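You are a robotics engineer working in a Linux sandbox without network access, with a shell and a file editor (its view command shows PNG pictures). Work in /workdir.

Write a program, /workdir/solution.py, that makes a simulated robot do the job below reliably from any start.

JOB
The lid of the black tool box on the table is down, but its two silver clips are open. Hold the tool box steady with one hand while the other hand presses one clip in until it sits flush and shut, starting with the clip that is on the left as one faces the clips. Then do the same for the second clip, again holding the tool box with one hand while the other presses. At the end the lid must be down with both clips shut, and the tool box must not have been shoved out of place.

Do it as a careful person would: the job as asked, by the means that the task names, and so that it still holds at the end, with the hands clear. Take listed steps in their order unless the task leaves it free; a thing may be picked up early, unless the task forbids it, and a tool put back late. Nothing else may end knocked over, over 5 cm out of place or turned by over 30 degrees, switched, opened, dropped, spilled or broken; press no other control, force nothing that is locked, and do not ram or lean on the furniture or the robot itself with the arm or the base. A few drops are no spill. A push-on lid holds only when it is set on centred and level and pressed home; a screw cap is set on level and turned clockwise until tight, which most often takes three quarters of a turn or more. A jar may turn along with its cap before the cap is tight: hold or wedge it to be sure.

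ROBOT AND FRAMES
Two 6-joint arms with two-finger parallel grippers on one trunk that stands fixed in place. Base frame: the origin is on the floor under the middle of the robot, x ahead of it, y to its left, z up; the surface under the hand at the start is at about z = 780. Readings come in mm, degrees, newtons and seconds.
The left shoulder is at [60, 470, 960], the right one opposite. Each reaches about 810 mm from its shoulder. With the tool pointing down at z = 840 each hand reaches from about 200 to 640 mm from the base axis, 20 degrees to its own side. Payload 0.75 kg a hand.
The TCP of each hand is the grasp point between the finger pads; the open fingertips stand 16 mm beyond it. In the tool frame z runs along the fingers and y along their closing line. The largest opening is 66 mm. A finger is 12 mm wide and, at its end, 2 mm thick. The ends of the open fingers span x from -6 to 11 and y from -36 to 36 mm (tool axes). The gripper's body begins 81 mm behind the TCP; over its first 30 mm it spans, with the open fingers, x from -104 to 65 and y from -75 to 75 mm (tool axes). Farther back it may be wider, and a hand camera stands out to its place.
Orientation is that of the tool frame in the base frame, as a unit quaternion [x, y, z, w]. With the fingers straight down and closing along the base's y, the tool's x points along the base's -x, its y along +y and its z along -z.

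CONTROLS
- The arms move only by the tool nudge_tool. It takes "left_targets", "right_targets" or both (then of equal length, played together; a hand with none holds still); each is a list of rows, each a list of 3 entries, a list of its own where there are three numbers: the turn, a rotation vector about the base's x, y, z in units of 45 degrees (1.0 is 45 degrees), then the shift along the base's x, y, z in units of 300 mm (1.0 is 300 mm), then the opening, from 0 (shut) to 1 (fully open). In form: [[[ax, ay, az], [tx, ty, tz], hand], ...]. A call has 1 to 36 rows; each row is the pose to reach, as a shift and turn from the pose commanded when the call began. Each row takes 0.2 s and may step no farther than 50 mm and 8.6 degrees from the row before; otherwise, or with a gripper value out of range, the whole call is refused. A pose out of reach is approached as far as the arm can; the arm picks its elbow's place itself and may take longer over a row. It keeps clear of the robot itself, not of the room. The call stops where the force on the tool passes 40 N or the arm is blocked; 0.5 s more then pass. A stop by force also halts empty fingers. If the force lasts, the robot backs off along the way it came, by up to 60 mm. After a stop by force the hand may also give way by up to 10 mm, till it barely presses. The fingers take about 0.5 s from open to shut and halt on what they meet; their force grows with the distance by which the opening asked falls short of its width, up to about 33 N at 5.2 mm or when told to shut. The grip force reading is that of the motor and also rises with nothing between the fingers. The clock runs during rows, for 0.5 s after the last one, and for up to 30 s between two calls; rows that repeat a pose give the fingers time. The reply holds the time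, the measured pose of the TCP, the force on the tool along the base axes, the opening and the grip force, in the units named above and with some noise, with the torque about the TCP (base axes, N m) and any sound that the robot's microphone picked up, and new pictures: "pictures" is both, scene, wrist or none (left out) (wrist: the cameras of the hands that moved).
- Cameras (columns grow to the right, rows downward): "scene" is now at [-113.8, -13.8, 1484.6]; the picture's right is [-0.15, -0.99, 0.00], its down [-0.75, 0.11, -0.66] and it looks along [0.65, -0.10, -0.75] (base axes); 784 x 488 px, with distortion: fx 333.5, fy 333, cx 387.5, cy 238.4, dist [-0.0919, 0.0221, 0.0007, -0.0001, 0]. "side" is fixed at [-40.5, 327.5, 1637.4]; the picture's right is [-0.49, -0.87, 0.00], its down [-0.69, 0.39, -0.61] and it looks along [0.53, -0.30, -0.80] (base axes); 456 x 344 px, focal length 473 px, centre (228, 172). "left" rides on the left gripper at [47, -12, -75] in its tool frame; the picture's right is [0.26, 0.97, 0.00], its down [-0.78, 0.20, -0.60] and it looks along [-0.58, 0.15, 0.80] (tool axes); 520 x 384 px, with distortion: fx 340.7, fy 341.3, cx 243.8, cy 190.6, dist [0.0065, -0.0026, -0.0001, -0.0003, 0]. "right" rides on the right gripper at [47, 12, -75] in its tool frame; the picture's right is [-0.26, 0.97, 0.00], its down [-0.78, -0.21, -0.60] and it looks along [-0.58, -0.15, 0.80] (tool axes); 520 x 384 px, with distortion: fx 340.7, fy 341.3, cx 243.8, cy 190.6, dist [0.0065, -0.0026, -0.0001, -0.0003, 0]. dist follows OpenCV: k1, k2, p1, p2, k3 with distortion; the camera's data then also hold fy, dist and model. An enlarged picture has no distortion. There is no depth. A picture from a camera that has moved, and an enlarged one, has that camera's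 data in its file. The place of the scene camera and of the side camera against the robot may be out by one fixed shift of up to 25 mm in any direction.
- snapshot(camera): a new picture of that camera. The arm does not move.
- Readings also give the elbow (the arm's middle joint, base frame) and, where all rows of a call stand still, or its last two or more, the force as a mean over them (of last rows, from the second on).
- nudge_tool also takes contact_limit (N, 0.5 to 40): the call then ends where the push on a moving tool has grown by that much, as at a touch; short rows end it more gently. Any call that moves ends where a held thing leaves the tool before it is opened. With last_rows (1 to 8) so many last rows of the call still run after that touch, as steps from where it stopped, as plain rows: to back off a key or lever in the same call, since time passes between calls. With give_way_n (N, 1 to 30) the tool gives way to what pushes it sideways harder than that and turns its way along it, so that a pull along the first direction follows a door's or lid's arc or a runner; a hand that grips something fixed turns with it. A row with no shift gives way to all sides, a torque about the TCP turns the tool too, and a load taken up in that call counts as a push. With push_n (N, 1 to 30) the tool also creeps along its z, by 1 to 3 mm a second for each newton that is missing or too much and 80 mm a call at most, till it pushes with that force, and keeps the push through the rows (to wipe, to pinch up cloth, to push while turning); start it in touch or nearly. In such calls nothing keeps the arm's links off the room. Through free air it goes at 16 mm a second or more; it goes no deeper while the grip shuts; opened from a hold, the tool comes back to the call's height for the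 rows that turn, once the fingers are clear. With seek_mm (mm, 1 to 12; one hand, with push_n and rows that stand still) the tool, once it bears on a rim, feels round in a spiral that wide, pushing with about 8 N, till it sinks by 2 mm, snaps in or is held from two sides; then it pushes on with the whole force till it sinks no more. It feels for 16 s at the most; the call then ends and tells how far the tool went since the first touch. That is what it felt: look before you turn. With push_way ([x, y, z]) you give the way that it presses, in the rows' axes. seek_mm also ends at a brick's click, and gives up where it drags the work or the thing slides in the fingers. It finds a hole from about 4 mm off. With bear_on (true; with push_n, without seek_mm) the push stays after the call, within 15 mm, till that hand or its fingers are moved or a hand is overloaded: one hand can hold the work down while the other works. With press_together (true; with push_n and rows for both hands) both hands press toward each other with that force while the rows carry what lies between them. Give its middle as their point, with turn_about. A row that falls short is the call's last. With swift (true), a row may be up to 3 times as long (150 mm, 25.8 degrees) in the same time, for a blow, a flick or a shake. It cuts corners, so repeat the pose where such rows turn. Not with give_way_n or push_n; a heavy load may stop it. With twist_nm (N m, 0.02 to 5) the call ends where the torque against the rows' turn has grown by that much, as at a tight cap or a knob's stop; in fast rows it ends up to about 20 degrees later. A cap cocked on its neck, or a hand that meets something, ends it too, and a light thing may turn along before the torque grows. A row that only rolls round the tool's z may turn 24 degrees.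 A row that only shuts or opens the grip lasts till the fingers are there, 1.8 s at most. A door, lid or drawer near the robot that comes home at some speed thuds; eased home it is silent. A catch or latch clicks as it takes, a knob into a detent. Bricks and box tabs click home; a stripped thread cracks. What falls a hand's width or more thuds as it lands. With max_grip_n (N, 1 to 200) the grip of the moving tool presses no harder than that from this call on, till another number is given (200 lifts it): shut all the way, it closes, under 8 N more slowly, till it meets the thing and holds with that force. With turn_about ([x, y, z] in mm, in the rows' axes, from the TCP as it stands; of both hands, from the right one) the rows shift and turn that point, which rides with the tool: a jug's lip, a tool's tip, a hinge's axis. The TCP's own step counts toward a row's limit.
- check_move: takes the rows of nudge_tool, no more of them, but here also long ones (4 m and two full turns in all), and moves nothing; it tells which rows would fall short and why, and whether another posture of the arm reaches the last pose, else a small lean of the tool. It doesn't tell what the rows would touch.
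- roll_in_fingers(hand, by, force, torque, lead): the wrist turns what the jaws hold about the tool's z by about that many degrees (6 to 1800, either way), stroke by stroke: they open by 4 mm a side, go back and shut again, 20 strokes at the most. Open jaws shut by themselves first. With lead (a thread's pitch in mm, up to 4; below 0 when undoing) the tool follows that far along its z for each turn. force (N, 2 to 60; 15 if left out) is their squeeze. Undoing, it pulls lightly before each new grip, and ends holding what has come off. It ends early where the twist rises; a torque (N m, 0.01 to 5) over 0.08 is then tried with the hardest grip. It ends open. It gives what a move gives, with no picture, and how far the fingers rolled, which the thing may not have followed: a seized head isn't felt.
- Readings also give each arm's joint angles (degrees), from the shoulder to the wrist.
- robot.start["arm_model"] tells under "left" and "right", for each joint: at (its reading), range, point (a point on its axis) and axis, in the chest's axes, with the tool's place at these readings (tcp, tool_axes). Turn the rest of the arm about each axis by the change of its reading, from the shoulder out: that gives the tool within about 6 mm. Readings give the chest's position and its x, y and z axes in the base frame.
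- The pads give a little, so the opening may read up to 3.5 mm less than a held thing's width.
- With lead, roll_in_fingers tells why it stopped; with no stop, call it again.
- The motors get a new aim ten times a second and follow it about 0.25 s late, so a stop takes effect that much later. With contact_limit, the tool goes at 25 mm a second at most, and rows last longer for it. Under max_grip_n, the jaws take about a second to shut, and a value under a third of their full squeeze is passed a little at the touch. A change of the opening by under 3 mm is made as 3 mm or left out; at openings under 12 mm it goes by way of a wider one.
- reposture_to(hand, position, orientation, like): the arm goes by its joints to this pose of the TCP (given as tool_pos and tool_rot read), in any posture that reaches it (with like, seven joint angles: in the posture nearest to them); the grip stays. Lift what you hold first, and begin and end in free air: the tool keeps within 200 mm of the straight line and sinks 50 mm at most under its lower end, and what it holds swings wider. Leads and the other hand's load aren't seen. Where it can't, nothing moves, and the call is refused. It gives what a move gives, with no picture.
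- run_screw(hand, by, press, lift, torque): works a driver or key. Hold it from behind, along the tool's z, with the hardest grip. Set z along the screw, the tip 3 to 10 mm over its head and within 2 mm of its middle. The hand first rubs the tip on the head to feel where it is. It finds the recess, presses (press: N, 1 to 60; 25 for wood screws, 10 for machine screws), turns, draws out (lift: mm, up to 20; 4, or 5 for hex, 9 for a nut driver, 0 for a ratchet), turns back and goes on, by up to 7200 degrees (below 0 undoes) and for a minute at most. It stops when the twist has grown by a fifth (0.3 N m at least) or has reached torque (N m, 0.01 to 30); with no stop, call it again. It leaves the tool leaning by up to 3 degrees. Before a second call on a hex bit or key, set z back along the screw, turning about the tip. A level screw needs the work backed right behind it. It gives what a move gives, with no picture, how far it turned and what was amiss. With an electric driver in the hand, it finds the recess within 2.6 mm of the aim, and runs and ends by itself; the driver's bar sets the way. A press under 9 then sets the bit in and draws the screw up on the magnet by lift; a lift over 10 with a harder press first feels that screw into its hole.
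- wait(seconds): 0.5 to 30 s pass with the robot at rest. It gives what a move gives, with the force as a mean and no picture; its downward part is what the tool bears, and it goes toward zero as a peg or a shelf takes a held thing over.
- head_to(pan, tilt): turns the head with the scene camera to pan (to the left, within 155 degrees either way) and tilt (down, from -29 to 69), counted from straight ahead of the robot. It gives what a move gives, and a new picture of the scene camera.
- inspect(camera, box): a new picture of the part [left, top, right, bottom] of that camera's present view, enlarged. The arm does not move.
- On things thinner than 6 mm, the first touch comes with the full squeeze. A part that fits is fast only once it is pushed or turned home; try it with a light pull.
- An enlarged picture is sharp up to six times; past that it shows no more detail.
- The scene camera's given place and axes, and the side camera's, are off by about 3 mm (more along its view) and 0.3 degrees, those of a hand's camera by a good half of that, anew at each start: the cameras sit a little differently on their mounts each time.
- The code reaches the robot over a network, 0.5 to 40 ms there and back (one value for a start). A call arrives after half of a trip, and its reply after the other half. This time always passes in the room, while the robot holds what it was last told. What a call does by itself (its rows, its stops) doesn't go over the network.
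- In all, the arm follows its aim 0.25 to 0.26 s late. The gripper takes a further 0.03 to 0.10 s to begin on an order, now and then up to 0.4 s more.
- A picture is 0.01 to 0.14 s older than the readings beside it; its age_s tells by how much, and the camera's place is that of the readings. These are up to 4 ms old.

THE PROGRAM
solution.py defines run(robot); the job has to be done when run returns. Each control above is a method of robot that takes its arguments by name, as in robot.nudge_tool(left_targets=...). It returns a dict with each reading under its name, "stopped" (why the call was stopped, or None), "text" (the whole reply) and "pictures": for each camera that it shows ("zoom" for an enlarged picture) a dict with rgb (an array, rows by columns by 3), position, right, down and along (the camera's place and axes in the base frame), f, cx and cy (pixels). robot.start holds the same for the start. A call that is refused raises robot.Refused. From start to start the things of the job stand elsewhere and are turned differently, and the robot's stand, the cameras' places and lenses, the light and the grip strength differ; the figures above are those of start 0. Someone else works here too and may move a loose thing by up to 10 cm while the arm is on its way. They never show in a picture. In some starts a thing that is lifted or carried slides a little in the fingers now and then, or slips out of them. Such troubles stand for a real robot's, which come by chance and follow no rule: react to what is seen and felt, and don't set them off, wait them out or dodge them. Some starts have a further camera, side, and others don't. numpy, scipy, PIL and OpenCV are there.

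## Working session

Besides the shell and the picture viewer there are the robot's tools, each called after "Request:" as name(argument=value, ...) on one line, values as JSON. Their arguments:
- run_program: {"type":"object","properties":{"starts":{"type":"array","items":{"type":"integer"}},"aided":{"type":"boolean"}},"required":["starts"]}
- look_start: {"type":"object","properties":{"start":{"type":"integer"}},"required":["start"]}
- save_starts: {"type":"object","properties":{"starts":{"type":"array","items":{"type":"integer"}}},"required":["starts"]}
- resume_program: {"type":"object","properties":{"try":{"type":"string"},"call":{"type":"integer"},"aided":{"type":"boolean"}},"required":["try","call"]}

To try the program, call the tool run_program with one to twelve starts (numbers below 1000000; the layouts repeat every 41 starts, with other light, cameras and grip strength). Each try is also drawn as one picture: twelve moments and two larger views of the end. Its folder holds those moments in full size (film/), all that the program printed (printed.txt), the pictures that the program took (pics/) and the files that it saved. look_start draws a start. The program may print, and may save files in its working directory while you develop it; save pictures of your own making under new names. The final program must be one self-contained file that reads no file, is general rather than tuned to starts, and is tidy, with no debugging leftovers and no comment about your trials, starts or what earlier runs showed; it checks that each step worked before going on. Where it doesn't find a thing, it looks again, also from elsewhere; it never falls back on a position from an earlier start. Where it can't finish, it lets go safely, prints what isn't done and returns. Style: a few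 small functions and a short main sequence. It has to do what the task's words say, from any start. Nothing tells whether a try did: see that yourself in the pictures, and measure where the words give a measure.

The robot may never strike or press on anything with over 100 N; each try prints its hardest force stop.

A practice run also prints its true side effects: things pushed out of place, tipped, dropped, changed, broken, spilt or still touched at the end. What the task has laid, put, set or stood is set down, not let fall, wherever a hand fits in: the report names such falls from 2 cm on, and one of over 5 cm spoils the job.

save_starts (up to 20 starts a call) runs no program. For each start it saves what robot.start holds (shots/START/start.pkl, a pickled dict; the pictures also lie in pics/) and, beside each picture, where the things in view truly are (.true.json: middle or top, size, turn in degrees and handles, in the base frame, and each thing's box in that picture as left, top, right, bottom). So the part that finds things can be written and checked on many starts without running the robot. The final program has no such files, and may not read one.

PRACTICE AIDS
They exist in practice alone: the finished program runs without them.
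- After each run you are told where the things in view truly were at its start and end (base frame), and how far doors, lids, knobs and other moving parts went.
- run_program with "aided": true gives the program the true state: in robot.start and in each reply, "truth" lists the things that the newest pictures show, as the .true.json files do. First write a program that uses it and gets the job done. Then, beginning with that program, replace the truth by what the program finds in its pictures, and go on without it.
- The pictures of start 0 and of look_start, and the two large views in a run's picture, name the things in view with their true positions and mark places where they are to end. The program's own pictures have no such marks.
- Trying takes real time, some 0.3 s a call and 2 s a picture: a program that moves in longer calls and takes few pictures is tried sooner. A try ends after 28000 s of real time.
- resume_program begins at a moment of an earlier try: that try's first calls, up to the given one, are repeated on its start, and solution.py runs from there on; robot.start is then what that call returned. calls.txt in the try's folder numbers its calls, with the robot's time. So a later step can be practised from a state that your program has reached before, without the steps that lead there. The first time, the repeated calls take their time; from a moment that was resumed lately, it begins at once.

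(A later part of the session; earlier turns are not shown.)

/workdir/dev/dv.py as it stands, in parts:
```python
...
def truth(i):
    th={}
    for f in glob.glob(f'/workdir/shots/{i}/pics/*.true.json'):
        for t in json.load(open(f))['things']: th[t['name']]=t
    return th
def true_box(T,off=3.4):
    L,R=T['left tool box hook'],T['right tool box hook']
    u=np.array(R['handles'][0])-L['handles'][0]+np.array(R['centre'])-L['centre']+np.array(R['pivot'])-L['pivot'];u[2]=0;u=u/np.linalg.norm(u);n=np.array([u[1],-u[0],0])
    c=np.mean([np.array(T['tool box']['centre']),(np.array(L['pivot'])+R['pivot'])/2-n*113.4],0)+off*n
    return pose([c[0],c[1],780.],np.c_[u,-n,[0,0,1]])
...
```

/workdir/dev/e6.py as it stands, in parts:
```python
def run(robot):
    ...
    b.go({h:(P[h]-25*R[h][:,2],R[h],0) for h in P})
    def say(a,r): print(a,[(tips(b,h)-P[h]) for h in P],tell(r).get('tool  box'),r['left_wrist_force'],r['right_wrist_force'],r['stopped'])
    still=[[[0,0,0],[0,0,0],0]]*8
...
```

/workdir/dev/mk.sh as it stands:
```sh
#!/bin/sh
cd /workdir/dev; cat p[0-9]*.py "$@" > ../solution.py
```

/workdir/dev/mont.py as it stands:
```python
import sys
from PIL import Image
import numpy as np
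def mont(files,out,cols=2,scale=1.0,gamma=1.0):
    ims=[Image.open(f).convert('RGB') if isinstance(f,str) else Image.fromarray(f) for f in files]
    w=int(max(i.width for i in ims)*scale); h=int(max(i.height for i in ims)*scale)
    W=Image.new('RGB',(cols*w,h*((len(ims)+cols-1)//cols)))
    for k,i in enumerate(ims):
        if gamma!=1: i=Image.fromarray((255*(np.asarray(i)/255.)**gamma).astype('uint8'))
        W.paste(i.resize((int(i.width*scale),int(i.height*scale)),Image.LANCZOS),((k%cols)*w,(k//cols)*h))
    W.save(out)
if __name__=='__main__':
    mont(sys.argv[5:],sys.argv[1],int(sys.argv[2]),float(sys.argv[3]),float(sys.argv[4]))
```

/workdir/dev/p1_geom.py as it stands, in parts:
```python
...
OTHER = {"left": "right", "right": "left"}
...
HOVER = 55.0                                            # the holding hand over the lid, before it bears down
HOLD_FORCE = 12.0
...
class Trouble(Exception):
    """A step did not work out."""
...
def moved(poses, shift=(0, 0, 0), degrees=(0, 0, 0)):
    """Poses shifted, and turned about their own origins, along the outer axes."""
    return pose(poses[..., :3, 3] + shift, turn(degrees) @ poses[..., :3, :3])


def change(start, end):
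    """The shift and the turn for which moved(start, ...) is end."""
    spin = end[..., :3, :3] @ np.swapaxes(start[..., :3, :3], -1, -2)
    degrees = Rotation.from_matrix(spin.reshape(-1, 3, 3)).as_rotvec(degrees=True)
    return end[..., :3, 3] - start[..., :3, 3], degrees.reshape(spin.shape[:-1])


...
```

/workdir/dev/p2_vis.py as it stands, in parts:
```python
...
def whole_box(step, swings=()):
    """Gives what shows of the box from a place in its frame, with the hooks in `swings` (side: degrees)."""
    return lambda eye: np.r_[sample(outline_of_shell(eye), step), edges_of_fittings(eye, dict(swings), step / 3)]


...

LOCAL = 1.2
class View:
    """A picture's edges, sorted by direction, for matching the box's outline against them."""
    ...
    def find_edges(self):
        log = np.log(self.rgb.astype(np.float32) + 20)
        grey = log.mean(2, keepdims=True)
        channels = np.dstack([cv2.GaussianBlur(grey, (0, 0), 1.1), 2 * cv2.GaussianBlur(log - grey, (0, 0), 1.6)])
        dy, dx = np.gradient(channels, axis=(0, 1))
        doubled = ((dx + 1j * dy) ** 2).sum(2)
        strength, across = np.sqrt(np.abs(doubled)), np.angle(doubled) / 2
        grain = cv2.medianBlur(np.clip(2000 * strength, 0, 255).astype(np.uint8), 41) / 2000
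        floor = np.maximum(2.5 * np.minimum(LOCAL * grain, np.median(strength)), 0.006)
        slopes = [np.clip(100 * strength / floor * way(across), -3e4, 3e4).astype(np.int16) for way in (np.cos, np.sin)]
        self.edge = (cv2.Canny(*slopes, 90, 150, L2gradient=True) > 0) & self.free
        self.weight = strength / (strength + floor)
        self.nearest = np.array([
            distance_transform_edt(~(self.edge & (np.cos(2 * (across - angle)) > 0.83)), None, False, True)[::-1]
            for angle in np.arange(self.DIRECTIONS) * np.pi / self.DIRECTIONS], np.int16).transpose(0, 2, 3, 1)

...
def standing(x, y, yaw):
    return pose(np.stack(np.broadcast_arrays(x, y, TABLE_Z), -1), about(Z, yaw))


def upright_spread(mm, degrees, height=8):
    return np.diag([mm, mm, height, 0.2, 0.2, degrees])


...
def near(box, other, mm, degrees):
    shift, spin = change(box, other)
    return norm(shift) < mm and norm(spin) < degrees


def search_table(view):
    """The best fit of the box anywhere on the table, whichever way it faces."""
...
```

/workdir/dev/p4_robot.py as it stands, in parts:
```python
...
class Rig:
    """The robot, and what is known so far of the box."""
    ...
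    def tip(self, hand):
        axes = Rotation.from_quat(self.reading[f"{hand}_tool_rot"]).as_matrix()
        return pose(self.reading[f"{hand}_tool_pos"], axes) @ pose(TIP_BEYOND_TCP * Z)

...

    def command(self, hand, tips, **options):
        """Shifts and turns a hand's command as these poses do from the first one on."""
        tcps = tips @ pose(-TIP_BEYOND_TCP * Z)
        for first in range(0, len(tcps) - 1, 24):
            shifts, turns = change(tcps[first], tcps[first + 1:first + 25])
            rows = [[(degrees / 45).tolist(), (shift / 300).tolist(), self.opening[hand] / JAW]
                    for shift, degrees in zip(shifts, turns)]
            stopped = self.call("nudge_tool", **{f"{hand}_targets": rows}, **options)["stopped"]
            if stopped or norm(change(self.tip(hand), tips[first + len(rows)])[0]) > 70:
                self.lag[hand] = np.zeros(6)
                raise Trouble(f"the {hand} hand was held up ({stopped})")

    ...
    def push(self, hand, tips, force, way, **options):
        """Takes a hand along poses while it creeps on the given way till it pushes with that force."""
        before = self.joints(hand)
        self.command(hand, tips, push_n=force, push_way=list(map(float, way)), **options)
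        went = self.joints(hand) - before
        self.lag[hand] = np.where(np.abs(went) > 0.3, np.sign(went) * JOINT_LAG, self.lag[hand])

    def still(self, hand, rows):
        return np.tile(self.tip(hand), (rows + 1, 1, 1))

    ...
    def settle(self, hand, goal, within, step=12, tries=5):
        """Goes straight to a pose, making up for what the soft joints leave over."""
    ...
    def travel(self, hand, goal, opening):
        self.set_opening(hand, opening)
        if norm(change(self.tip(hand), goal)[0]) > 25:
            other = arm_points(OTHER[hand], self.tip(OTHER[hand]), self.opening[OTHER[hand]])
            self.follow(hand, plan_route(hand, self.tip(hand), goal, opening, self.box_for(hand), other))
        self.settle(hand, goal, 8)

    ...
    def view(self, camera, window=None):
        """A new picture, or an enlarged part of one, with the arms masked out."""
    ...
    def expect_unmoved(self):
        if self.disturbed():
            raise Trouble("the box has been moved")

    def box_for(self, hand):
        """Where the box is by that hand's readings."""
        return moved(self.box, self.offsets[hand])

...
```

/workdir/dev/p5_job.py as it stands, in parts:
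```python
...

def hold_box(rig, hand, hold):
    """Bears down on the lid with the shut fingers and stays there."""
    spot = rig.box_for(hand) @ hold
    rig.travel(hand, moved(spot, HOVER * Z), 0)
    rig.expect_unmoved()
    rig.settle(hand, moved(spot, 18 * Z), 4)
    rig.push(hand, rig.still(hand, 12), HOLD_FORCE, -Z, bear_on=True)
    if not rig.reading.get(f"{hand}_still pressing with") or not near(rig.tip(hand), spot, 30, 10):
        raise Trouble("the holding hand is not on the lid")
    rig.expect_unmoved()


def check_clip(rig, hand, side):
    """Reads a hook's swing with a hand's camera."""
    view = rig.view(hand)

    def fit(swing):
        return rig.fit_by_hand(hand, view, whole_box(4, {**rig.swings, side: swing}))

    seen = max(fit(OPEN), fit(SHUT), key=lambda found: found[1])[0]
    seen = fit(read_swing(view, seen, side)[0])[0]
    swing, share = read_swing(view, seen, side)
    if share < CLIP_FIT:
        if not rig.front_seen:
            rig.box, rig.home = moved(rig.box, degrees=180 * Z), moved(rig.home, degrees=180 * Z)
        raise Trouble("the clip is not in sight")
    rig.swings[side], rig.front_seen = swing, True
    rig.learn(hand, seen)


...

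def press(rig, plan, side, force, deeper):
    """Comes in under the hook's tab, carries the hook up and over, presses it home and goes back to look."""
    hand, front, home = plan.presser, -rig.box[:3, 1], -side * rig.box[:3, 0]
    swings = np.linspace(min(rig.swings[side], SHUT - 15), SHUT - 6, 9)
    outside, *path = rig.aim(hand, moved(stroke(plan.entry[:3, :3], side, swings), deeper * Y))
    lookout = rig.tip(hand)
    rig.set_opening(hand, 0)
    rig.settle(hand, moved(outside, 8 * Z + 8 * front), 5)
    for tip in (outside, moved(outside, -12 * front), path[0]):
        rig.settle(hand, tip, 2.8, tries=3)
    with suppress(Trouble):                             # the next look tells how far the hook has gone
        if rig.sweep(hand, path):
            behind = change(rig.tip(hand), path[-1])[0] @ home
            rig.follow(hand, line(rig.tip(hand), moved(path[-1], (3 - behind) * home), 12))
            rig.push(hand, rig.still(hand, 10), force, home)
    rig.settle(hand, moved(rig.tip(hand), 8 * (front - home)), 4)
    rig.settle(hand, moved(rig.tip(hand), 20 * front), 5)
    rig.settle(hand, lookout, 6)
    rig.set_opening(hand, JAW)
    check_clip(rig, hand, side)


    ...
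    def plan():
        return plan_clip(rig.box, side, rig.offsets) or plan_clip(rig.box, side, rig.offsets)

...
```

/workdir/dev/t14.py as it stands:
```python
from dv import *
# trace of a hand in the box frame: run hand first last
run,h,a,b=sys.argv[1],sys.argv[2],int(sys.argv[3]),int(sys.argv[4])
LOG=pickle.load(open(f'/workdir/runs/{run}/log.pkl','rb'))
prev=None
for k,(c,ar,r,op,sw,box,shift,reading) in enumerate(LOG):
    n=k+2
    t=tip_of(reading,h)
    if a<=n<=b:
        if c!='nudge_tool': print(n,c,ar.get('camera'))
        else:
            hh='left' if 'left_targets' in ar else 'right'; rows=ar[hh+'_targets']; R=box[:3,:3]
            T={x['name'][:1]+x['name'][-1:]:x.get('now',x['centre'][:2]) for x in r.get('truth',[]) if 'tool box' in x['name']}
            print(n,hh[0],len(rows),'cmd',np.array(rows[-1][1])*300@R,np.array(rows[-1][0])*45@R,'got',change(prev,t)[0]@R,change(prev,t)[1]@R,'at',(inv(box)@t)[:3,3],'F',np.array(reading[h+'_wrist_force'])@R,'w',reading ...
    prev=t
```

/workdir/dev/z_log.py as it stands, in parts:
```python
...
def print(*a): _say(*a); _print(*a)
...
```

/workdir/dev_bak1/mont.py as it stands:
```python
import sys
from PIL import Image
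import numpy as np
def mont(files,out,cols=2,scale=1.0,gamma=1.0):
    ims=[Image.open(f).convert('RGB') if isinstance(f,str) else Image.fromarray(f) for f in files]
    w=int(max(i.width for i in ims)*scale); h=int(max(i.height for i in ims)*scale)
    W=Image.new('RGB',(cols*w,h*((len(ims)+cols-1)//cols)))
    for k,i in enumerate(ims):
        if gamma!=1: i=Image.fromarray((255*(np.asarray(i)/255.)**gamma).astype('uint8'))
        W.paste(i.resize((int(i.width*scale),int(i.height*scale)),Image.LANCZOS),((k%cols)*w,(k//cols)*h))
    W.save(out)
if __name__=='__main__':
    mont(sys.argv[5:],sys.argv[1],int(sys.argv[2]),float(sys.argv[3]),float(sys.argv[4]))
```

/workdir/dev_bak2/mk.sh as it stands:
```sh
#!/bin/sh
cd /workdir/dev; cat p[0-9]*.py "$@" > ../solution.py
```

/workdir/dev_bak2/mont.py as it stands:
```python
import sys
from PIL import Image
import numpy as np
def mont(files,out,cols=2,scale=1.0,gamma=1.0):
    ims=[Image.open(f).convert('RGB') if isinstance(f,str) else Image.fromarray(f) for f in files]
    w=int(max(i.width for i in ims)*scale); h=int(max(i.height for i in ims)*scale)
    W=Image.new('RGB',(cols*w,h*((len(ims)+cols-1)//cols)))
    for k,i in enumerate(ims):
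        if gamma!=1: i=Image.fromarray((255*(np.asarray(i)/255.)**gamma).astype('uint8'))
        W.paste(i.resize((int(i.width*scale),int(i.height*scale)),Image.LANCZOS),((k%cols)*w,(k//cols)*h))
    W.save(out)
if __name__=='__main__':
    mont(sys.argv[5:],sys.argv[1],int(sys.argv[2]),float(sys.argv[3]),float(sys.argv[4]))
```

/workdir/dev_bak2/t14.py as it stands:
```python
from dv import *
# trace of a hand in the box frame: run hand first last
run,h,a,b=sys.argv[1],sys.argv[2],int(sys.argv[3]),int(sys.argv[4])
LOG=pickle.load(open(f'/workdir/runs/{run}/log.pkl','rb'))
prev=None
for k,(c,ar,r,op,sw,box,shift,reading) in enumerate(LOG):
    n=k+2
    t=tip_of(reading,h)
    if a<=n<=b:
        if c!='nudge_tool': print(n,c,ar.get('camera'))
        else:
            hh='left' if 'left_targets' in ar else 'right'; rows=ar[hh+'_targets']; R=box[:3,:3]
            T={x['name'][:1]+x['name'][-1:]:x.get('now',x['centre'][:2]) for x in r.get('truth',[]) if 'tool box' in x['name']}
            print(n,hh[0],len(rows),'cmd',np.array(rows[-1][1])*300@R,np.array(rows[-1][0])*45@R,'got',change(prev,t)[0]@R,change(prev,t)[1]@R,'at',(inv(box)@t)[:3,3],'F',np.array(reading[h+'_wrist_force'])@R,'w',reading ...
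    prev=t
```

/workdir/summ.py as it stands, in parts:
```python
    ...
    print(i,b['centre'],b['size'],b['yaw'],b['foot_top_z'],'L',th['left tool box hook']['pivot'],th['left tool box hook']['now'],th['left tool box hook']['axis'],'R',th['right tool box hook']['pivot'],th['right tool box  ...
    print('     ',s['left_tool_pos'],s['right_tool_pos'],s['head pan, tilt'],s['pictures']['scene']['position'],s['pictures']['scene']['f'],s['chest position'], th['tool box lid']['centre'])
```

Request:
save_starts(starts=[82,83,85,88,90,91,92,93,96,97,98,100,102,103,105,108,109,110,111,112])

```text
shots/82: start.pkl, pics/000_scene.true.json, pics/000_right.true.json, pics/000_left.true.json, pics/000_side.true.json
shots/83: start.pkl, pics/000_scene.true.json, pics/000_right.true.json, pics/000_left.true.json, pics/000_side.true.json
shots/85: start.pkl, pics/000_scene.true.json, pics/000_right.true.json, pics/000_left.true.json, pics/000_side.true.json
shots/88: start.pkl, pics/000_scene.true.json, pics/000_right.true.json, pics/000_left.true.json, pics/000_side.true.json
shots/90: start.pkl, pics/000_scene.true.json, pics/000_right.true.json, pics/000_left.true.json, pics/000_side.true.json
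shots/91: start.pkl, pics/000_scene.true.json, pics/000_right.true.json, pics/000_left.true.json, pics/000_side.true.json
shots/92: start.pkl, pics/000_scene.true.json, pics/000_right.true.json, pics/000_left.true.json, pics/000_side.true.json
shots/93: start.pkl, pics/000_scene.true.json, pics/000_right.true.json, pics/000_left.true.json, pics/000_side.true.json
shots/96: start.pkl, pics/000_scene.true.json, pics/000_right.true.json, pics/000_left.true.json, pics/000_side.true.json
shots/97: start.pkl, pics/000_scene.true.json, pics/000_right.true.json, pics/000_left.true.json, pics/000_side.true.json
shots/98: start.pkl, pics/000_scene.true.json, pics/000_right.true.json, pics/000_left.true.json, pics/000_side.true.json
shots/100: start.pkl, pics/000_scene.true.json, pics/000_right.true.json, pics/000_left.true.json, pics/000_side.true.json
shots/102: start.pkl, pics/000_scene.true.json, pics/000_right.true.json, pics/000_left.true.json, pics/000_side.true.json
shots/103: start.pkl, pics/000_scene.true.json, pics/000_right.true.json, pics/000_left.true.json, pics/000_side.true.json
shots/105: start.pkl, pics/000_scene.true.json, pics/000_right.true.json, pics/000_left.true.json, pics/000_side.true.json
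shots/108: start.pkl, pics/000_scene.true.json, pics/000_right.true.json, pics/000_left.true.json, pics/000_side.true.json
shots/109: start.pkl, pics/000_scene.true.json, pics/000_right.true.json, pics/000_left.true.json, pics/000_side.true.json
shots/110: start.pkl, pics/000_scene.true.json, pics/000_right.true.json, pics/000_left.true.json, pics/000_side.true.json
shots/111: start.pkl, pics/000_scene.true.json, pics/000_right.true.json, pics/000_left.true.json, pics/000_side.true.json
shots/112: start.pkl, pics/000_scene.true.json, pics/000_right.true.json, pics/000_left.true.json, pics/000_side.true.json
```

```bash
cd /workdir/dev; cat > t42.py <<'E'
import dv
from dv import *
for i in [82, 83, 85, 88, 90, 91, 92, 93, 96, 97, 98, 100, 102, 103, 105, 108, 109, 110, 111, 112][int(sys.argv[1])::2]:
    st=pickle.load(open(f'/workdir/shots/{i}/start.pkl','rb')); B=true_box(truth(i)); row=f'{i:3d}'
    class Fake:
        class Refused(Exception): pass
        start=st
        def snapshot(s,camera): return st
    for L in (99,1.2):
        dv.LOCAL=L; rig=Rig(Fake()); v=rig.view('scene'); t=time.time(); b,sc,sh=search_table(v)
        d,w=change(B,b); row+=f' | {d.round()} {(w[2]+90)%180-90:.1f} {sh:.2f} {time.time()-t:.0f}s'
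        g=np.random.default_rng(0); row+=' chance %.2f'%max(v.fit(standing(g.uniform(330,650),B[1,3]+g.choice([-1,1])*g.uniform(330,420),g.uniform(0,180)),upright_spread(20,9,1),whole_box(8),500)[2] for _ in range(4))
    print(row,flush=True)
E
export OMP_NUM_THREADS=1 OPENBLAS_NUM_THREADS=1; (timeout 570 python t42.py 0 > /tmp/o0.txt 2>&1 &  timeout 570 python t42.py 1 > /tmp/o1.txt 2>&1; wait); cat /tmp/o0.txt /tmp/o1.txt | sort -n | cut -c1-170
```

```text
 82 | [-18. -12.  -6.] -0.4 0.59 5s chance 0.15 | [-18. -12.  -6.] -0.4 0.59 5s chance 0.10
 83 | [-1.  6. -1.] -0.4 0.61 5s chance 0.18 | [-1.  6. -1.] -0.4 0.60 5s chance 0.17
 85 | [-11.  10.  -4.] 0.3 0.64 5s chance 0.13 | [-11.  10.  -4.] 0.3 0.64 5s chance 0.13
 88 | [ 8. 21. -1.] 0.8 0.52 5s chance 0.17 | [ 8. 21. -1.] 0.8 0.53 5s chance 0.17
 90 | [  2. -15.  -3.] -0.1 0.70 5s chance 0.16 | [  2. -15.  -3.] -0.1 0.70 5s chance 0.16
 91 | [ 14. -11.  -0.] 0.5 0.70 5s chance 0.21 | [ 14. -11.  -0.] 0.5 0.70 5s chance 0.17
 92 | [ -0. -16.  -7.] -0.1 0.65 5s chance 0.16 | [ -0. -16.  -7.] -0.1 0.65 5s chance 0.16
 93 | [10.  4.  4.] -0.1 0.67 5s chance 0.13 | [10.  4.  4.] -0.1 0.67 5s chance 0.13
 96 | [ 4. 11. -5.] 0.1 0.70 5s chance 0.19 | [ 4. 11. -5.] 0.1 0.70 5s chance 0.19
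 97 | [-22.  -8.  -2.] -0.4 0.56 5s chance 0.22 | [-22.  -8.  -2.] -0.4 0.56 5s chance 0.22
 98 | [ 2. 12. -7.] -0.1 0.52 5s chance 0.10 | [ 2. 12. -8.] -0.1 0.52 5s chance 0.10
100 | [  8. -13.   0.] -0.1 0.59 5s chance 0.18 | [  8. -13.  -0.] -0.1 0.59 5s chance 0.18
102 | [  2. -13.  -4.] 0.3 0.61 5s chance 0.20 | [  2. -13.  -4.] 0.3 0.61 6s chance 0.20
103 | [-19.  -4.  -4.] -0.3 0.61 5s chance 0.18 | [-19.  -4.  -4.] -0.3 0.61 5s chance 0.18
105 | [-16.   6.  -3.] 0.1 0.61 5s chance 0.15 | [-16.   6.  -3.] 0.1 0.61 5s chance 0.15
108 | [-9.  8. -1.] -0.2 0.70 5s chance 0.13 | [-9.  8. -1.] -0.2 0.70 5s chance 0.13
109 | [  4. -18.  -2.] -0.1 0.66 5s chance 0.21 | [  4. -18.  -2.] -0.1 0.66 5s chance 0.20
110 | [ 8. 11. -7.] 0.7 0.56 5s chance 0.19 | [ 8. 11. -7.] 0.7 0.56 5s chance 0.19
111 | [ 7. -4. -6.] -0.3 0.56 5s chance 0.16 | [ 7. -4. -6.] -0.3 0.56 5s chance 0.16
112 | [ -8. -21.  -1.] -0.3 0.60 5s chance 0.11 | [ -8. -21.  -1.] -0.3 0.60 5s chance 0.11
```

```bash
cd /workdir/dev; python - <<'E'
s=open('p2_vis.py').read()
s=s.replace("LOCAL = 1.2\n","").replace("LOCAL * grain","1.2 * grain"); open('p2_vis.py','w').write(s)
E
cat > t43.py <<'E'
from dv import *
LOG=pickle.load(open('/workdir/runs/023_start71/log.pkl','rb'))
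for k,(c,ar,r,op,sw,box,shift,reading) in enumerate(LOG):
    if 78<=k+2<=114 and (k+2<88 or k+2>102): print(k+2,c,[x for x in ar if x!='camera'],{a:b for a,b in r.items() if 'pressing' in a},reading['right_wrist_force'],reading['right_tool_pos'][2],r['text'][:400].replace('\n',' / ') if r.get('stopped') else '')
E
python t43.py; python t14.py 023_start71 left 98 109 | cut -c1-170
```

```text
78 snapshot [] {} [5.5, 16.4, -1.0] 1021.4 
79 nudge_tool ['right_targets'] {} [1.2, 3.2, 5.9] 990.6 
80 nudge_tool ['right_targets', 'push_n', 'push_way', 'bear_on'] {'right_still pressing with': 12} [2.6, 4.8, 16.3] 969.2 
81 snapshot [] {} [2.6, 4.8, 16.3] 969.2 
82 nudge_tool ['left_targets'] {'right_still pressing with': 12} [0.4, 4.0, 15.7] 969.1 
83 nudge_tool ['left_targets'] {'right_still pressing with': 12} [1.1, 2.1, 15.2] 969.1 
84 nudge_tool ['left_targets'] {'right_still pressing with': 12} [0.5, 1.2, 15.3] 969.1 
85 nudge_tool ['left_targets'] {'right_still pressing with': 12} [1.3, -0.9, 14.8] 969.1 
86 snapshot [] {} [1.3, -0.9, 14.8] 969.1 
87 snapshot [] {} [1.3, -0.9, 14.8] 969.1 
103 nudge_tool ['left_targets'] {'right_still pressing with': 12} [-0.1, -1.7, 15.6] 969.1 
104 nudge_tool ['left_targets'] {'right_still pressing with': 12} [-1.2, -2.0, 15.7] 969.1 
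105 nudge_tool ['left_targets'] {'right_still pressing with': 12} [-0.4, -1.3, 15.3] 969.1 
106 nudge_tool ['left_targets'] {'right_still pressing with': 12} [-1.3, -2.1, 15.1] 969.3 
107 nudge_tool ['left_targets'] {} [0.4, 3.8, 1.4] 969.5 time_s: 155.1 / left_tool_pos: [625.9, 128.8, 882.6] / left_tool_rot: [-0.342, 0.835, -0.423, -0.08] / left_wrist_force: [-7.8, 2.8, 0.8] / left_moment: [0.11, -0.09, 0.04] / left_grip_width: 0.0 / left_grip_force: 0.3 / left_joint angles: [19.5, 54.1, 0.0, 51.2, 53.0, 56.4, 40.3] / left_elbow: [321.9, 376.9, 1087.8] / right_tool_pos: [330.4, 52.5, 969.5] / right_tool_rot: [0.803, -0.439, 0.126, -0.383] / right_wrist_f
108 nudge_tool ['left_targets'] {} [1.1, 4.2, 1.5] 969.5 
109 nudge_tool ['left_targets'] {} [-0.1, 3.9, 1.4] 969.5 
110 nudge_tool ['left_targets'] {} [0.0, 3.1, 0.8] 969.5 
111 nudge_tool ['left_targets'] {} [0.7, 2.6, 0.7] 969.5 
112 snapshot [] {} [0.7, 2.6, 0.7] 969.5 
113 nudge_tool ['left_targets'] {} [0.1, -1.5, -0.4] 969.8 
114 nudge_tool ['left_targets'] {} [0.4, -0.7, -0.7] 969.8 
98 l 1 cmd [-2.7  3.3  5.2] [ 0.2 -0.2 -0.1] got [-4.6  1.8 11.4] [ 0.2  0.5 -0.3] at [-155.1 -100.6   56. ] F [26.9 -1.8  2.1] w 0.0  [44.4, 90.0]
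99 l 2 cmd [-4.2  1.7 34.7] [0.  1.4 0.2] got [-1.1  2.   7. ] [ 0.2 -1.1  0.4] at [-156.2  -98.6   63. ] F [ 5.1 -4.6 -8.8] w 0.0  [33.5, 90.0]
100 l 2 cmd [ 3.5 -0.4 -1.3] [-0.2 -0.5 -0.2] got [ 0.3 -0.   1.2] [-0.1  0.   0. ] at [-155.9  -98.6   64.2] F [-14.5  -4.4  -8.6] w 0.0  [30.9, 90.0]
101 l 1 cmd [ 0.1 -0.4  2.6] [-0.1  0.3 -0.2] got [0.5 0.2 1.2] [-0.2  0.1 -0.5] at [-155.4  -98.5   65.4] F [-27.   -4.7  -9.6] w 0.0  [28.7, 90.0]
102 l 1 cmd [ 0.2 -0.5 11.7] [0.1 0.2 0.2] got [-0.9 -0.2 14.8] [-0.  1.  0.] at [-156.2  -98.6   80.2] F [-32.5  -5.   -7.6] w 0.0  [16.1, 90.0]
103 l 1 cmd [ 2.3 -0.4  6.6] [ 0.2 -0.7  0.2] got [ 3.  -0.2  1.6] [ 0.  -1.2  0.1] at [-153.2  -98.8   81.8] F [-26.   -4.6  -9. ] w 0.0  [10.8, 90.0]
104 l 1 cmd [-0.5 -0.2  4.9] [0.1 0.5 0.1] got [ 1.  -0.2  0.9] [-0.2  0.1 -0.4] at [-152.2  -99.    82.6] F [-30.3  -3.7 -10.9] w 0.0  [8.7, 90.0]
105 l 1 cmd [-1.4 -0.   4. ] [0.3 0.4 0.5] got [ 0.3 -0.1  0.4] [ 0.1 -0.1  0.2] at [-151.9  -99.1   83. ] F [-35.5  -4.8 -11.3] w 0.0  [7.6, 90.0]
106 l 2 cmd [-4.6  0.1  8.7] [0.3 1.3 0.2] got [-3.8  1.1  7. ] [0.6 0.8 0.5] at [-155.7  -97.9   90. ] F [  3.1  -4.3 -11.6] w 0.0  [-0.0, 90.0]
107 l 2 cmd [ 6.2 -1.  -0.6] [-0.3 -1.1 -0.2] got [ 0.7 -1.5  2.5] [ 0.1 -0.2  0.5] at [-155.   -99.4   92.5] F [ 8.3 -0.   0.8] w 0.0  [0.0, 90.0]
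108 l 2 cmd [-8.2 -9.7 -9.4] [ 0.  -0.6  0.1] got [-8.2 -6.5 -3.4] [-0.1 -0.  -0.1] at [-163.2 -105.9   89.1] F [30.7  0.5  1.7] w 0.0  [0.0, 90.0]
109 l 2 cmd [  0. -20.  -0.] [ 0. -0. -0.] got [ -0.2 -20.8  -0. ] [ 0.  -0.3  0.2] at [-163.4 -126.7   89.1] F [31.5  2.5  1.6] w 0.0  [0.0, 90.0]
```

```bash
cd /workdir/dev; python - <<'E'
def sub(path,pairs):
    s=open(path).read()
    for a,b in pairs:
        assert s.count(a)==1,(path,a,s.count(a))
        s=s.replace(a,b)
    open(path,'w').write(s)
s=open('p5_job.py').read()
sub('p5_job.py',[(s[s.index("def hold_box("):s.index("def check_clip(")],'''def bear_down(rig, hand):
    """Has a hand on the lid press down and stay so, unless it still does; a stop by force ends that."""
    if not rig.bearing(hand):
        rig.push(hand, rig.still(hand, 12), HOLD_FORCE, -Z, bear_on=True)
    if not rig.bearing(hand):
        raise Trouble("the holding hand does not press on the lid")


def hold_box(rig, hand, hold):
    """Sets the shut fingers on the lid and holds the box down with them."""
    spot = rig.box_for(hand) @ hold
    rig.travel(hand, moved(spot, HOVER * Z), 0)
    rig.expect_unmoved()
    rig.settle(hand, moved(spot, 18 * Z), 4)
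    bear_down(rig, hand)
    if not near(rig.tip(hand), spot, 32, 10):
        raise Trouble("the holding hand is not on the lid")
    rig.expect_unmoved()


'''),
("            press(rig, plan, side, force, deeper)\n","            bear_down(rig, OTHER[plan.presser])\n            press(rig, plan, side, force, deeper)\n")])
sub('p4_robot.py',[("    def command(self",'''    def bearing(self, hand):
        return bool(self.reading.get(f"{hand}_still pressing with"))

    def command(self''')])
E
./mk.sh z_log.py; grep -h hold_b ../runs/02[034]*/full.txt | awk -F'[][]' '{print $4}' | awk '{printf "%s ", $3}'
```

```text
-0.7 -0.9 -2.5 -2.5 -0.7 -0.7 -0.6 -0.8 -0.5 -0.2 -0.7 0.2 0.1 4.6 5.3 2.9 2.9 -1.3 -1.1 -0.6 3.3 -1. -0.7 0.2 -0. 0.1 -2.5 -2.6 -1.3 -0.9 -0.4 -0.3 1.4 -1. -0.8 -1.6 2.4 2.7 3.1 0.6 0.1 0.9 -1.5 -1.4 0.9 1.6 -0.7 -0.8 -0.6 -0.7 1.6 1.9 -1.7 1.5 0. 0.3 -0.2 3.3 1.3 4.3 -1.6 3.1 
```

Request:
run_program(starts=[69,83,85,89,90,92,97,100,102,105,108,111], aided=true)

```text
start 69: the program ran to its end; ended at 220 s after 113 calls; force stops 0; side effects: none; picture: runs/026_start69/film.png
truly, at the start (base frame, mm): tool box middle [556.0, 0.0, 842.0], turned -141.0 degrees; left tool box hook middle [586.0, 173.0, 870.0], turned to 90.0 degrees (shut 0.0, open 90.0); right tool box hook middle [381.0, 6.0, 870.0], turned to 90.0 degrees (shut 0.0, open 90.0); tool box lid middle [553.0, 4.0, 946.0], turned to -0.0 degrees (shut 0.0, open 105.0)
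truly, at the end (base frame, mm): tool box middle [558.0, 3.0, 842.0], turned -141.0 degrees; left tool box hook middle [578.0, 167.0, 900.0], turned to 0.4 degrees (shut 0.0, open 90.0); right tool box hook middle [394.0, 19.0, 900.0], turned to 0.1 degrees (shut 0.0, open 90.0)
truly, parts that move: left tool box hook turns from 0 (shut) to 90 (open) degrees: 90 at the start, -0 to 90 on the way, 0.4 at the end; right tool box hook turns from 0 (shut) to 90 (open) degrees: 90 at the start, -0 to 90 on the way, 0.1 at the end; tool box lid turns from 0 (shut) to 105 (open) degrees: -0 at the start, -0 to -0 on the way, -0 at the end
Both clips are shut and the box is in its place.

start 83: the program ran to its end; ended at 224 s after 114 calls; force stops 0; side effects: none; picture: runs/026_start83/film.png
truly, at the start (base frame, mm): tool box middle [525.0, 36.0, 842.0], turned -55.0 degrees; left tool box hook middle [355.0, 78.0, 870.0], turned to 90.0 degrees (shut 0.0, open 90.0); right tool box hook middle [506.0, -138.0, 870.0], turned to 90.0 degrees (shut 0.0, open 90.0); tool box lid middle [521.0, 33.0, 946.0], turned to -0.0 degrees (shut 0.0, open 105.0)
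truly, at the end (base frame, mm): tool box middle [524.0, 32.0, 842.0], turned -56.0 degrees; left tool box hook middle [362.0, 67.0, 900.0], turned to 0.4 degrees (shut 0.0, open 90.0); right tool box hook middle [494.0, -130.0, 900.0], turned to 0.1 degrees (shut 0.0, open 90.0)
truly, parts that move: left tool box hook turns from 0 (shut) to 90 (open) degrees: 90 at the start, -0 to 90 on the way, 0.4 at the end; right tool box hook turns from 0 (shut) to 90 (open) degrees: 90 at the start, -0 to 90 on the way, 0.1 at the end; tool box lid turns from 0 (shut) to 105 (open) degrees: -0 at the start, -0 to -0 on the way, -0 at the end
Both clips are shut and the box is in its place.

start 85: the program ran to its end; ended at 418 s after 271 calls; force stops 0; side effects: none; picture: runs/026_start85/film.png
truly, at the start (base frame, mm): tool box middle [453.0, -44.0, 842.0], turned 106.0 degrees; left tool box hook middle [600.0, -139.0, 870.0], turned to 90.0 degrees (shut 0.0, open 90.0); right tool box hook middle [527.0, 115.0, 870.0], turned to 90.0 degrees (shut 0.0, open 90.0); tool box lid middle [458.0, -43.0, 946.0], turned to -0.0 degrees (shut 0.0, open 105.0)
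truly, at the end (base frame, mm): tool box middle [454.0, -45.0, 842.0], turned 106.0 degrees; left tool box hook middle [597.0, -126.0, 900.0], turned to 0.6 degrees (shut 0.0, open 90.0); right tool box hook middle [531.0, 101.0, 900.0], turned to 0.2 degrees (shut 0.0, open 90.0)
truly, parts that move: left tool box hook turns from 0 (shut) to 90 (open) degrees: 90 at the start, -0 to 90 on the way, 0.6 at the end; right tool box hook turns from 0 (shut) to 90 (open) degrees: 90 at the start, -0 to 90 on the way, 0.2 at the end; tool box lid turns from 0 (shut) to 105 (open) degrees: -0 at the start, -0 to -0 on the way, -0 at the end
Both clips are shut and the box is in its place.

start 89: the program ran to its end; ended at 217 s after 109 calls; force stops 0; side effects: none; picture: runs/026_start89/film.png
truly, at the start (base frame, mm): tool box middle [490.0, -76.0, 842.0], turned -14.0 degrees; left tool box hook middle [334.0, -155.0, 870.0], turned to 90.0 degrees (shut 0.0, open 90.0); right tool box hook middle [589.0, -220.0, 870.0], turned to 90.0 degrees (shut 0.0, open 90.0); tool box lid middle [489.0, -81.0, 946.0], turned to -0.0 degrees (shut 0.0, open 105.0); swing handle middle [596.0, -810.0, 1167.0], turned to 38.0 degrees (shut 0.0, open 50.0)
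truly, at the end (base frame, mm): tool box middle [489.0, -79.0, 842.0], turned -15.0 degrees; left tool box hook middle [346.0, -160.0, 900.0], turned to 0.3 degrees (shut 0.0, open 90.0); right tool box hook middle [575.0, -220.0, 900.0], turned to 0.1 degrees (shut 0.0, open 90.0)
truly, parts that move: left tool box hook turns from 0 (shut) to 90 (open) degrees: 90 at the start, -0 to 90 on the way, 0.3 at the end; right tool box hook turns from 0 (shut) to 90 (open) degrees: 90 at the start, -0 to 90 on the way, 0.1 at the end; tool box lid turns from 0 (shut) to 105 (open) degrees: -0 at the start, -0 to -0 on the way, -0 at the end; swing handle turns from 0 (shut) to 50 (open) degrees: 38 at the start, 38 to 38 on the way, 38 at the end
Both clips are shut and the box is in its place.

start 90: the program ran to its end; ended at 414 s after 266 calls; force stops 0; side effects: none; picture: runs/026_start90/film.png
truly, at the start (base frame, mm): tool box middle [408.0, 153.0, 842.0], turned 72.0 degrees; left tool box hook middle [477.0, -8.0, 870.0], turned to 90.0 degrees (shut 0.0, open 90.0); right tool box hook middle [558.0, 243.0, 870.0], turned to 90.0 degrees (shut 0.0, open 90.0); tool box lid middle [413.0, 151.0, 946.0], turned to -0.0 degrees (shut 0.0, open 105.0)
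truly, at the end (base frame, mm): tool box middle [410.0, 154.0, 842.0], turned 73.0 degrees; left tool box hook middle [485.0, 7.0, 900.0], turned to 0.7 degrees (shut 0.0, open 90.0); right tool box hook middle [554.0, 234.0, 900.0], turned to 0.2 degrees (shut 0.0, open 90.0); swing handle middle [596.0, -560.0, 1167.0], turned to 38.0 degrees (shut 0.0, open 50.0); tool box lid middle [415.0, 152.0, 946.0], turned to -0.0 degrees (shut 0.0, open 105.0)
truly, parts that move: left tool box hook turns from 0 (shut) to 90 (open) degrees: 90 at the start, -0 to 90 on the way, 0.7 at the end; right tool box hook turns from 0 (shut) to 90 (open) degrees: 90 at the start, -0 to 90 on the way, 0.2 at the end; tool box lid turns from 0 (shut) to 105 (open) degrees: -0 at the start, -0 to -0 on the way, -0 at the end; swing handle turns from 0 (shut) to 50 (open) degrees: 38 at the start, 38 to 38 on the way, 38 at the end
Both clips are shut and the box is in its place.

start 92: the program ran to its end; ended at 379 s after 242 calls; force stops 1, the hardest at 40 N; side effects: none; picture: runs/026_start92/film.png
truly, at the start (base frame, mm): tool box middle [447.0, 287.0, 842.0], turned 25.0 degrees; left tool box hook middle [377.0, 127.0, 870.0], turned to 90.0 degrees (shut 0.0, open 90.0); right tool box hook middle [615.0, 240.0, 870.0], turned to 90.0 degrees (shut 0.0, open 90.0); tool box lid middle [449.0, 282.0, 946.0], turned to -0.0 degrees (shut 0.0, open 105.0)
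truly, at the end (base frame, mm): tool box middle [451.0, 279.0, 842.0], turned 25.0 degrees; left tool box hook middle [391.0, 125.0, 900.0], turned to 0.8 degrees (shut 0.0, open 90.0); right tool box hook middle [606.0, 224.0, 900.0], turned to 0.2 degrees (shut 0.0, open 90.0); tool box lid middle [453.0, 274.0, 946.0], turned to -0.0 degrees (shut 0.0, open 105.0); swing handle middle [646.0, -510.0, 1167.0], turned to 38.0 degrees (shut 0.0, open 50.0)
truly, parts that move: left tool box hook turns from 0 (shut) to 90 (open) degrees: 90 at the start, 0 to 90 on the way, 0.8 at the end; right tool box hook turns from 0 (shut) to 90 (open) degrees: 90 at the start, -0 to 90 on the way, 0.2 at the end; tool box lid turns from 0 (shut) to 105 (open) degrees: -0 at the start, -0 to -0 on the way, -0 at the end; swing handle turns from 0 (shut) to 50 (open) degrees: 38 at the start, 38 to 38 on the way, 38 at the end
  STOP 45 stopped in row 10 (right hand): the force on the tool passed its limit at 40 N (the readings are from after the stop); t
Both clips are shut and the box is in its place.

start 97: the program ran to its end; ended at 239 s after 119 calls; force stops 0; side effects: none; picture: runs/026_start97/film.png
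truly, at the start (base frame, mm): tool box middle [640.0, -70.0, 842.0], turned -90.0 degrees; left tool box hook middle [525.0, 62.0, 870.0], turned to 90.0 degrees (shut 0.0, open 90.0); right tool box hook middle [525.0, -202.0, 870.0], turned to 90.0 degrees (shut 0.0, open 90.0); tool box lid middle [635.0, -70.0, 946.0], turned to -0.0 degrees (shut 0.0, open 105.0)
truly, at the end (base frame, mm): tool box middle [644.0, -70.0, 842.0], turned -90.0 degrees; left tool box hook middle [529.0, 48.0, 900.0], turned to 0.4 degrees (shut 0.0, open 90.0); right tool box hook middle [529.0, -189.0, 900.0], turned to 0.1 degrees (shut 0.0, open 90.0)
truly, parts that move: left tool box hook turns from 0 (shut) to 90 (open) degrees: 90 at the start, -0 to 90 on the way, 0.4 at the end; right tool box hook turns from 0 (shut) to 90 (open) degrees: 90 at the start, -0 to 90 on the way, 0.1 at the end; tool box lid turns from 0 (shut) to 105 (open) degrees: -0 at the start, -0 to -0 on the way, -0 at the end
Both clips are shut and the box is in its place.

start 100: the program ran to its end; ended at 229 s after 114 calls; force stops 0; side effects: none; picture: runs/026_start100/film.png
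truly, at the start (base frame, mm): tool box middle [612.0, 30.0, 842.0], turned -90.0 degrees; left tool box hook middle [497.0, 162.0, 870.0], turned to 90.0 degrees (shut 0.0, open 90.0); right tool box hook middle [497.0, -102.0, 870.0], turned to 90.0 degrees (shut 0.0, open 90.0); tool box lid middle [607.0, 30.0, 946.0], turned to -0.0 degrees (shut 0.0, open 105.0)
truly, at the end (base frame, mm): tool box middle [613.0, 30.0, 842.0], turned -90.0 degrees; left tool box hook middle [498.0, 149.0, 900.0], turned to 0.4 degrees (shut 0.0, open 90.0); right tool box hook middle [498.0, -88.0, 900.0], turned to 0.1 degrees (shut 0.0, open 90.0)
truly, parts that move: left tool box hook turns from 0 (shut) to 90 (open) degrees: 90 at the start, -0 to 90 on the way, 0.4 at the end; right tool box hook turns from 0 (shut) to 90 (open) degrees: 90 at the start, -0 to 90 on the way, 0.1 at the end; tool box lid turns from 0 (shut) to 105 (open) degrees: -0 at the start, -0 to -0 on the way, -0 at the end; swing handle turns from 0 (shut) to 50 (open) degrees: 38 at the start, 38 to 38 on the way, 38 at the end
Both clips are shut and the box is in its place.

start 102: the program ran to its end; ended at 229 s after 118 calls; force stops 0; side effects: none; picture: runs/026_start102/film.png
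truly, at the start (base frame, mm): tool box middle [651.0, 80.0, 842.0], turned -90.0 degrees; left tool box hook middle [536.0, 212.0, 870.0], turned to 90.0 degrees (shut 0.0, open 90.0); right tool box hook middle [536.0, -52.0, 870.0], turned to 90.0 degrees (shut 0.0, open 90.0); tool box lid middle [646.0, 80.0, 946.0], turned to -0.0 degrees (shut 0.0, open 105.0)
truly, at the end (base frame, mm): tool box middle [652.0, 80.0, 842.0], turned -90.0 degrees; left tool box hook middle [537.0, 199.0, 900.0], turned to 0.4 degrees (shut 0.0, open 90.0); right tool box hook middle [537.0, -38.0, 900.0], turned to 0.1 degrees (shut 0.0, open 90.0); swing handle middle [596.0, -660.0, 1167.0], turned to 38.0 degrees (shut 0.0, open 50.0)
truly, parts that move: left tool box hook turns from 0 (shut) to 90 (open) degrees: 90 at the start, -0 to 90 on the way, 0.4 at the end; right tool box hook turns from 0 (shut) to 90 (open) degrees: 90 at the start, -0 to 90 on the way, 0.1 at the end; tool box lid turns from 0 (shut) to 105 (open) degrees: -0 at the start, -0 to -0 on the way, -0 at the end; swing handle turns from 0 (shut) to 50 (open) degrees: 38 at the start, 38 to 38 on the way, 38 at the end
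Both clips are shut and the box is in its place.

start 105: the program ran to its end; ended at 333 s after 193 calls; force stops 1, the hardest at 40 N; side effects: none; picture: runs/026_start105/film.png
truly, at the start (base frame, mm): tool box middle [428.0, -54.0, 842.0], turned 144.0 degrees; left tool box hook middle [602.0, -38.0, 870.0], turned to 90.0 degrees (shut 0.0, open 90.0); right tool box hook middle [389.0, 117.0, 870.0], turned to 90.0 degrees (shut 0.0, open 90.0); tool box lid middle [431.0, -50.0, 946.0], turned to -0.0 degrees (shut 0.0, open 105.0)
truly, at the end (base frame, mm): tool box middle [424.0, -60.0, 842.0], turned 145.0 degrees; left tool box hook middle [587.0, -34.0, 900.0], turned to 0.4 degrees (shut 0.0, open 90.0); right tool box hook middle [393.0, 102.0, 900.0], turned to 0.2 degrees (shut 0.0, open 90.0)
truly, parts that move: left tool box hook turns from 0 (shut) to 90 (open) degrees: 90 at the start, 0 to 90 on the way, 0.4 at the end; right tool box hook turns from 0 (shut) to 90 (open) degrees: 90 at the start, -0 to 90 on the way, 0.2 at the end; tool box lid turns from 0 (shut) to 105 (open) degrees: -0 at the start, -0 to -0 on the way, -0 at the end
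  STOP 95 stopped in row 1 (left hand): the force on the tool passed its limit at 40 N (the readings are from after the stop); the
Both clips are shut and the box is in its place.

start 108: the program ran to its end; ended at 346 s after 223 calls; force stops 1, the hardest at 40 N; side effects: none; picture: runs/026_start108/film.png
truly, at the start (base frame, mm): tool box middle [491.0, 233.0, 842.0], turned 26.0 degrees; left tool box hook middle [424.0, 71.0, 870.0], turned to 90.0 degrees (shut 0.0, open 90.0); right tool box hook middle [661.0, 188.0, 870.0], turned to 90.0 degrees (shut 0.0, open 90.0); tool box lid middle [494.0, 228.0, 946.0], turned to -0.0 degrees (shut 0.0, open 105.0)
truly, at the end (base frame, mm): tool box middle [490.0, 234.0, 842.0], turned 25.0 degrees; left tool box hook middle [431.0, 79.0, 900.0], turned to 0.6 degrees (shut 0.0, open 90.0); right tool box hook middle [646.0, 180.0, 900.0], turned to 0.2 degrees (shut 0.0, open 90.0); swing handle middle [596.0, -560.0, 1167.0], turned to 38.0 degrees (shut 0.0, open 50.0); tool box lid middle [492.0, 229.0, 946.0], turned to -0.0 degrees (shut 0.0, open 105.0)
truly, parts that move: left tool box hook turns from 0 (shut) to 90 (open) degrees: 90 at the start, -0 to 90 on the way, 0.6 at the end; right tool box hook turns from 0 (shut) to 90 (open) degrees: 90 at the start, -0 to 90 on the way, 0.2 at the end; tool box lid turns from 0 (shut) to 105 (open) degrees: -0 at the start, -0 to -0 on the way, -0 at the end; swing handle turns from 0 (shut) to 50 (open) degrees: 38 at the start, 38 to 38 on the way, 38 at the end
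  STOP 44 stopped in row 10 (right hand): the force on the tool passed its limit at 40 N (the readings are from after the stop); t
Both clips are shut and the box is in its place.

start 111: the program did not end by itself; ended at 214 s after 114 calls; force stops 0; side effects: tool box lid is still touched; picture: runs/026_start111/film.png
truly, at the start (base frame, mm): tool box middle [457.0, 16.0, 842.0], turned -76.0 degrees; left tool box hook middle [313.0, 115.0, 870.0], turned to 90.0 degrees (shut 0.0, open 90.0); right tool box hook middle [379.0, -141.0, 870.0], turned to 90.0 degrees (shut 0.0, open 90.0); tool box lid middle [452.0, 14.0, 946.0], turned to -0.0 degrees (shut 0.0, open 105.0)
truly, at the end (base frame, mm): tool box middle [460.0, 16.0, 842.0], turned -81.0 degrees; left tool box hook middle [328.0, 115.0, 900.0], turned to 0.1 degrees (shut 0.0, open 90.0); right tool box hook middle [368.0, -133.0, 870.0], turned to 90.0 degrees (shut 0.0, open 90.0); tool box lid middle [455.0, 15.0, 946.0], turned to -0.0 degrees (shut 0.0, open 105.0)
truly, parts that move: left tool box hook turns from 0 (shut) to 90 (open) degrees: 90 at the start, -0 to 90 on the way, 0.1 at the end; right tool box hook turns from 0 (shut) to 90 (open) degrees: 90 at the start, 90 to 90 on the way, 90 at the end; tool box lid turns from 0 (shut) to 105 (open) degrees: -0 at the start, -0 to -0 on the way, -0 at the end
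```

```bash
cd /workdir/runs/026_start111; ls -la . | head -20; cat printed.txt | tail; tail -75 calls.txt | cut -c1-110 | awk 'NR%1==0' | head -90; ls pics | grep png | tr '\n' ' '
```

```text
total 1476
drwxr-xr-x   4 agent agent    4096 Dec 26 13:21 .
drwxr-xr-x 106 agent agent    4096 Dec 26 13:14 ..
-rw-r--r--   1 agent agent    2403 Jan  1  1970 calls.txt
drwxr-xr-x   2 agent agent    4096 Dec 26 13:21 film
-rw-r--r--   1 agent agent 1430900 Jan  1  1970 film.png
drwxr-xr-x   2 agent agent    4096 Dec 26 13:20 pics
-rw-r--r--   1 agent agent       0 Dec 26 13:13 printed.txt
-rw-r--r--   1 agent agent   54739 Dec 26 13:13 solution.py
40 72.4 s snapshot
41 73.9 s nudge_tool
42 74.6 s nudge_tool
43 75.3 s nudge_tool
44 75.3 s snapshot
45 77.2 s nudge_tool
46 79.4 s nudge_tool
47 80.9 s nudge_tool
48 82.0 s nudge_tool
49 88.1 s nudge_tool
50 92.5 s nudge_tool
51 93.6 s nudge_tool
52 94.5 s nudge_tool
53 95.4 s nudge_tool
54 95.4 s snapshot
55 99.8 s nudge_tool
56 105.8 s nudge_tool
57 107.0 s nudge_tool
58 107.0 s snapshot
59 109.1 s nudge_tool
60 112.0 s nudge_tool
61 112.0 s snapshot
62 114.4 s nudge_tool
63 120.5 s nudge_tool
64 125.6 s nudge_tool
65 126.7 s nudge_tool
66 126.7 s snapshot
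67 127.3 s snapshot
68 135.9 s nudge_tool
69 138.0 s nudge_tool
70 138.9 s nudge_tool
71 139.6 s nudge_tool
72 140.5 s nudge_tool
73 141.5 s nudge_tool
74 142.4 s nudge_tool
75 143.5 s nudge_tool
76 144.2 s nudge_tool
77 144.9 s nudge_tool
78 145.8 s nudge_tool
79 146.7 s nudge_tool
80 147.4 s nudge_tool
81 148.3 s nudge_tool
82 149.1 s nudge_tool
83 150.1 s nudge_tool
84 152.6 s nudge_tool
85 153.5 s nudge_tool
86 154.3 s nudge_tool
87 155.2 s nudge_tool
88 156.4 s nudge_tool
89 157.9 s nudge_tool
90 157.9 s snapshot
91 171.8 s nudge_tool
92 173.6 s nudge_tool
93 174.5 s nudge_tool
94 176.0 s nudge_tool
95 177.0 s nudge_tool
96 183.0 s nudge_tool
97 183.9 s nudge_tool
98 184.8 s nudge_tool
99 184.9 s snapshot
100 185.5 s snapshot
101 189.6 s nudge_tool
102 194.3 s nudge_tool
103 195.4 s nudge_tool
104 195.4 s snapshot
105 197.7 s nudge_tool
106 198.6 s nudge_tool
107 201.5 s nudge_tool
108 201.5 s snapshot
109 203.6 s nudge_tool
110 209.6 s nudge_tool
111 212.7 s nudge_tool
112 213.7 s nudge_tool
113 213.7 s snapshot
114 214.3 s snapshot
000_left.png 000_right.png 000_scene.png 000_side.png 006_scene.png 007_scene.png 008_zoom.png 010_scene.png 014_scene.png 015_left.png 019_scene.png 024_scene.png 025_left.png 035_scene.png 043_scene.png 048_scene.png 052_scene.png 065_scene.png 070_scene.png 073_scene.png 079_scene.png 080_left.png 106_left.png 117_scene.png 118_scene.png 123_scene.png 127_scene.png 133_scene.png 134_right.png 
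```

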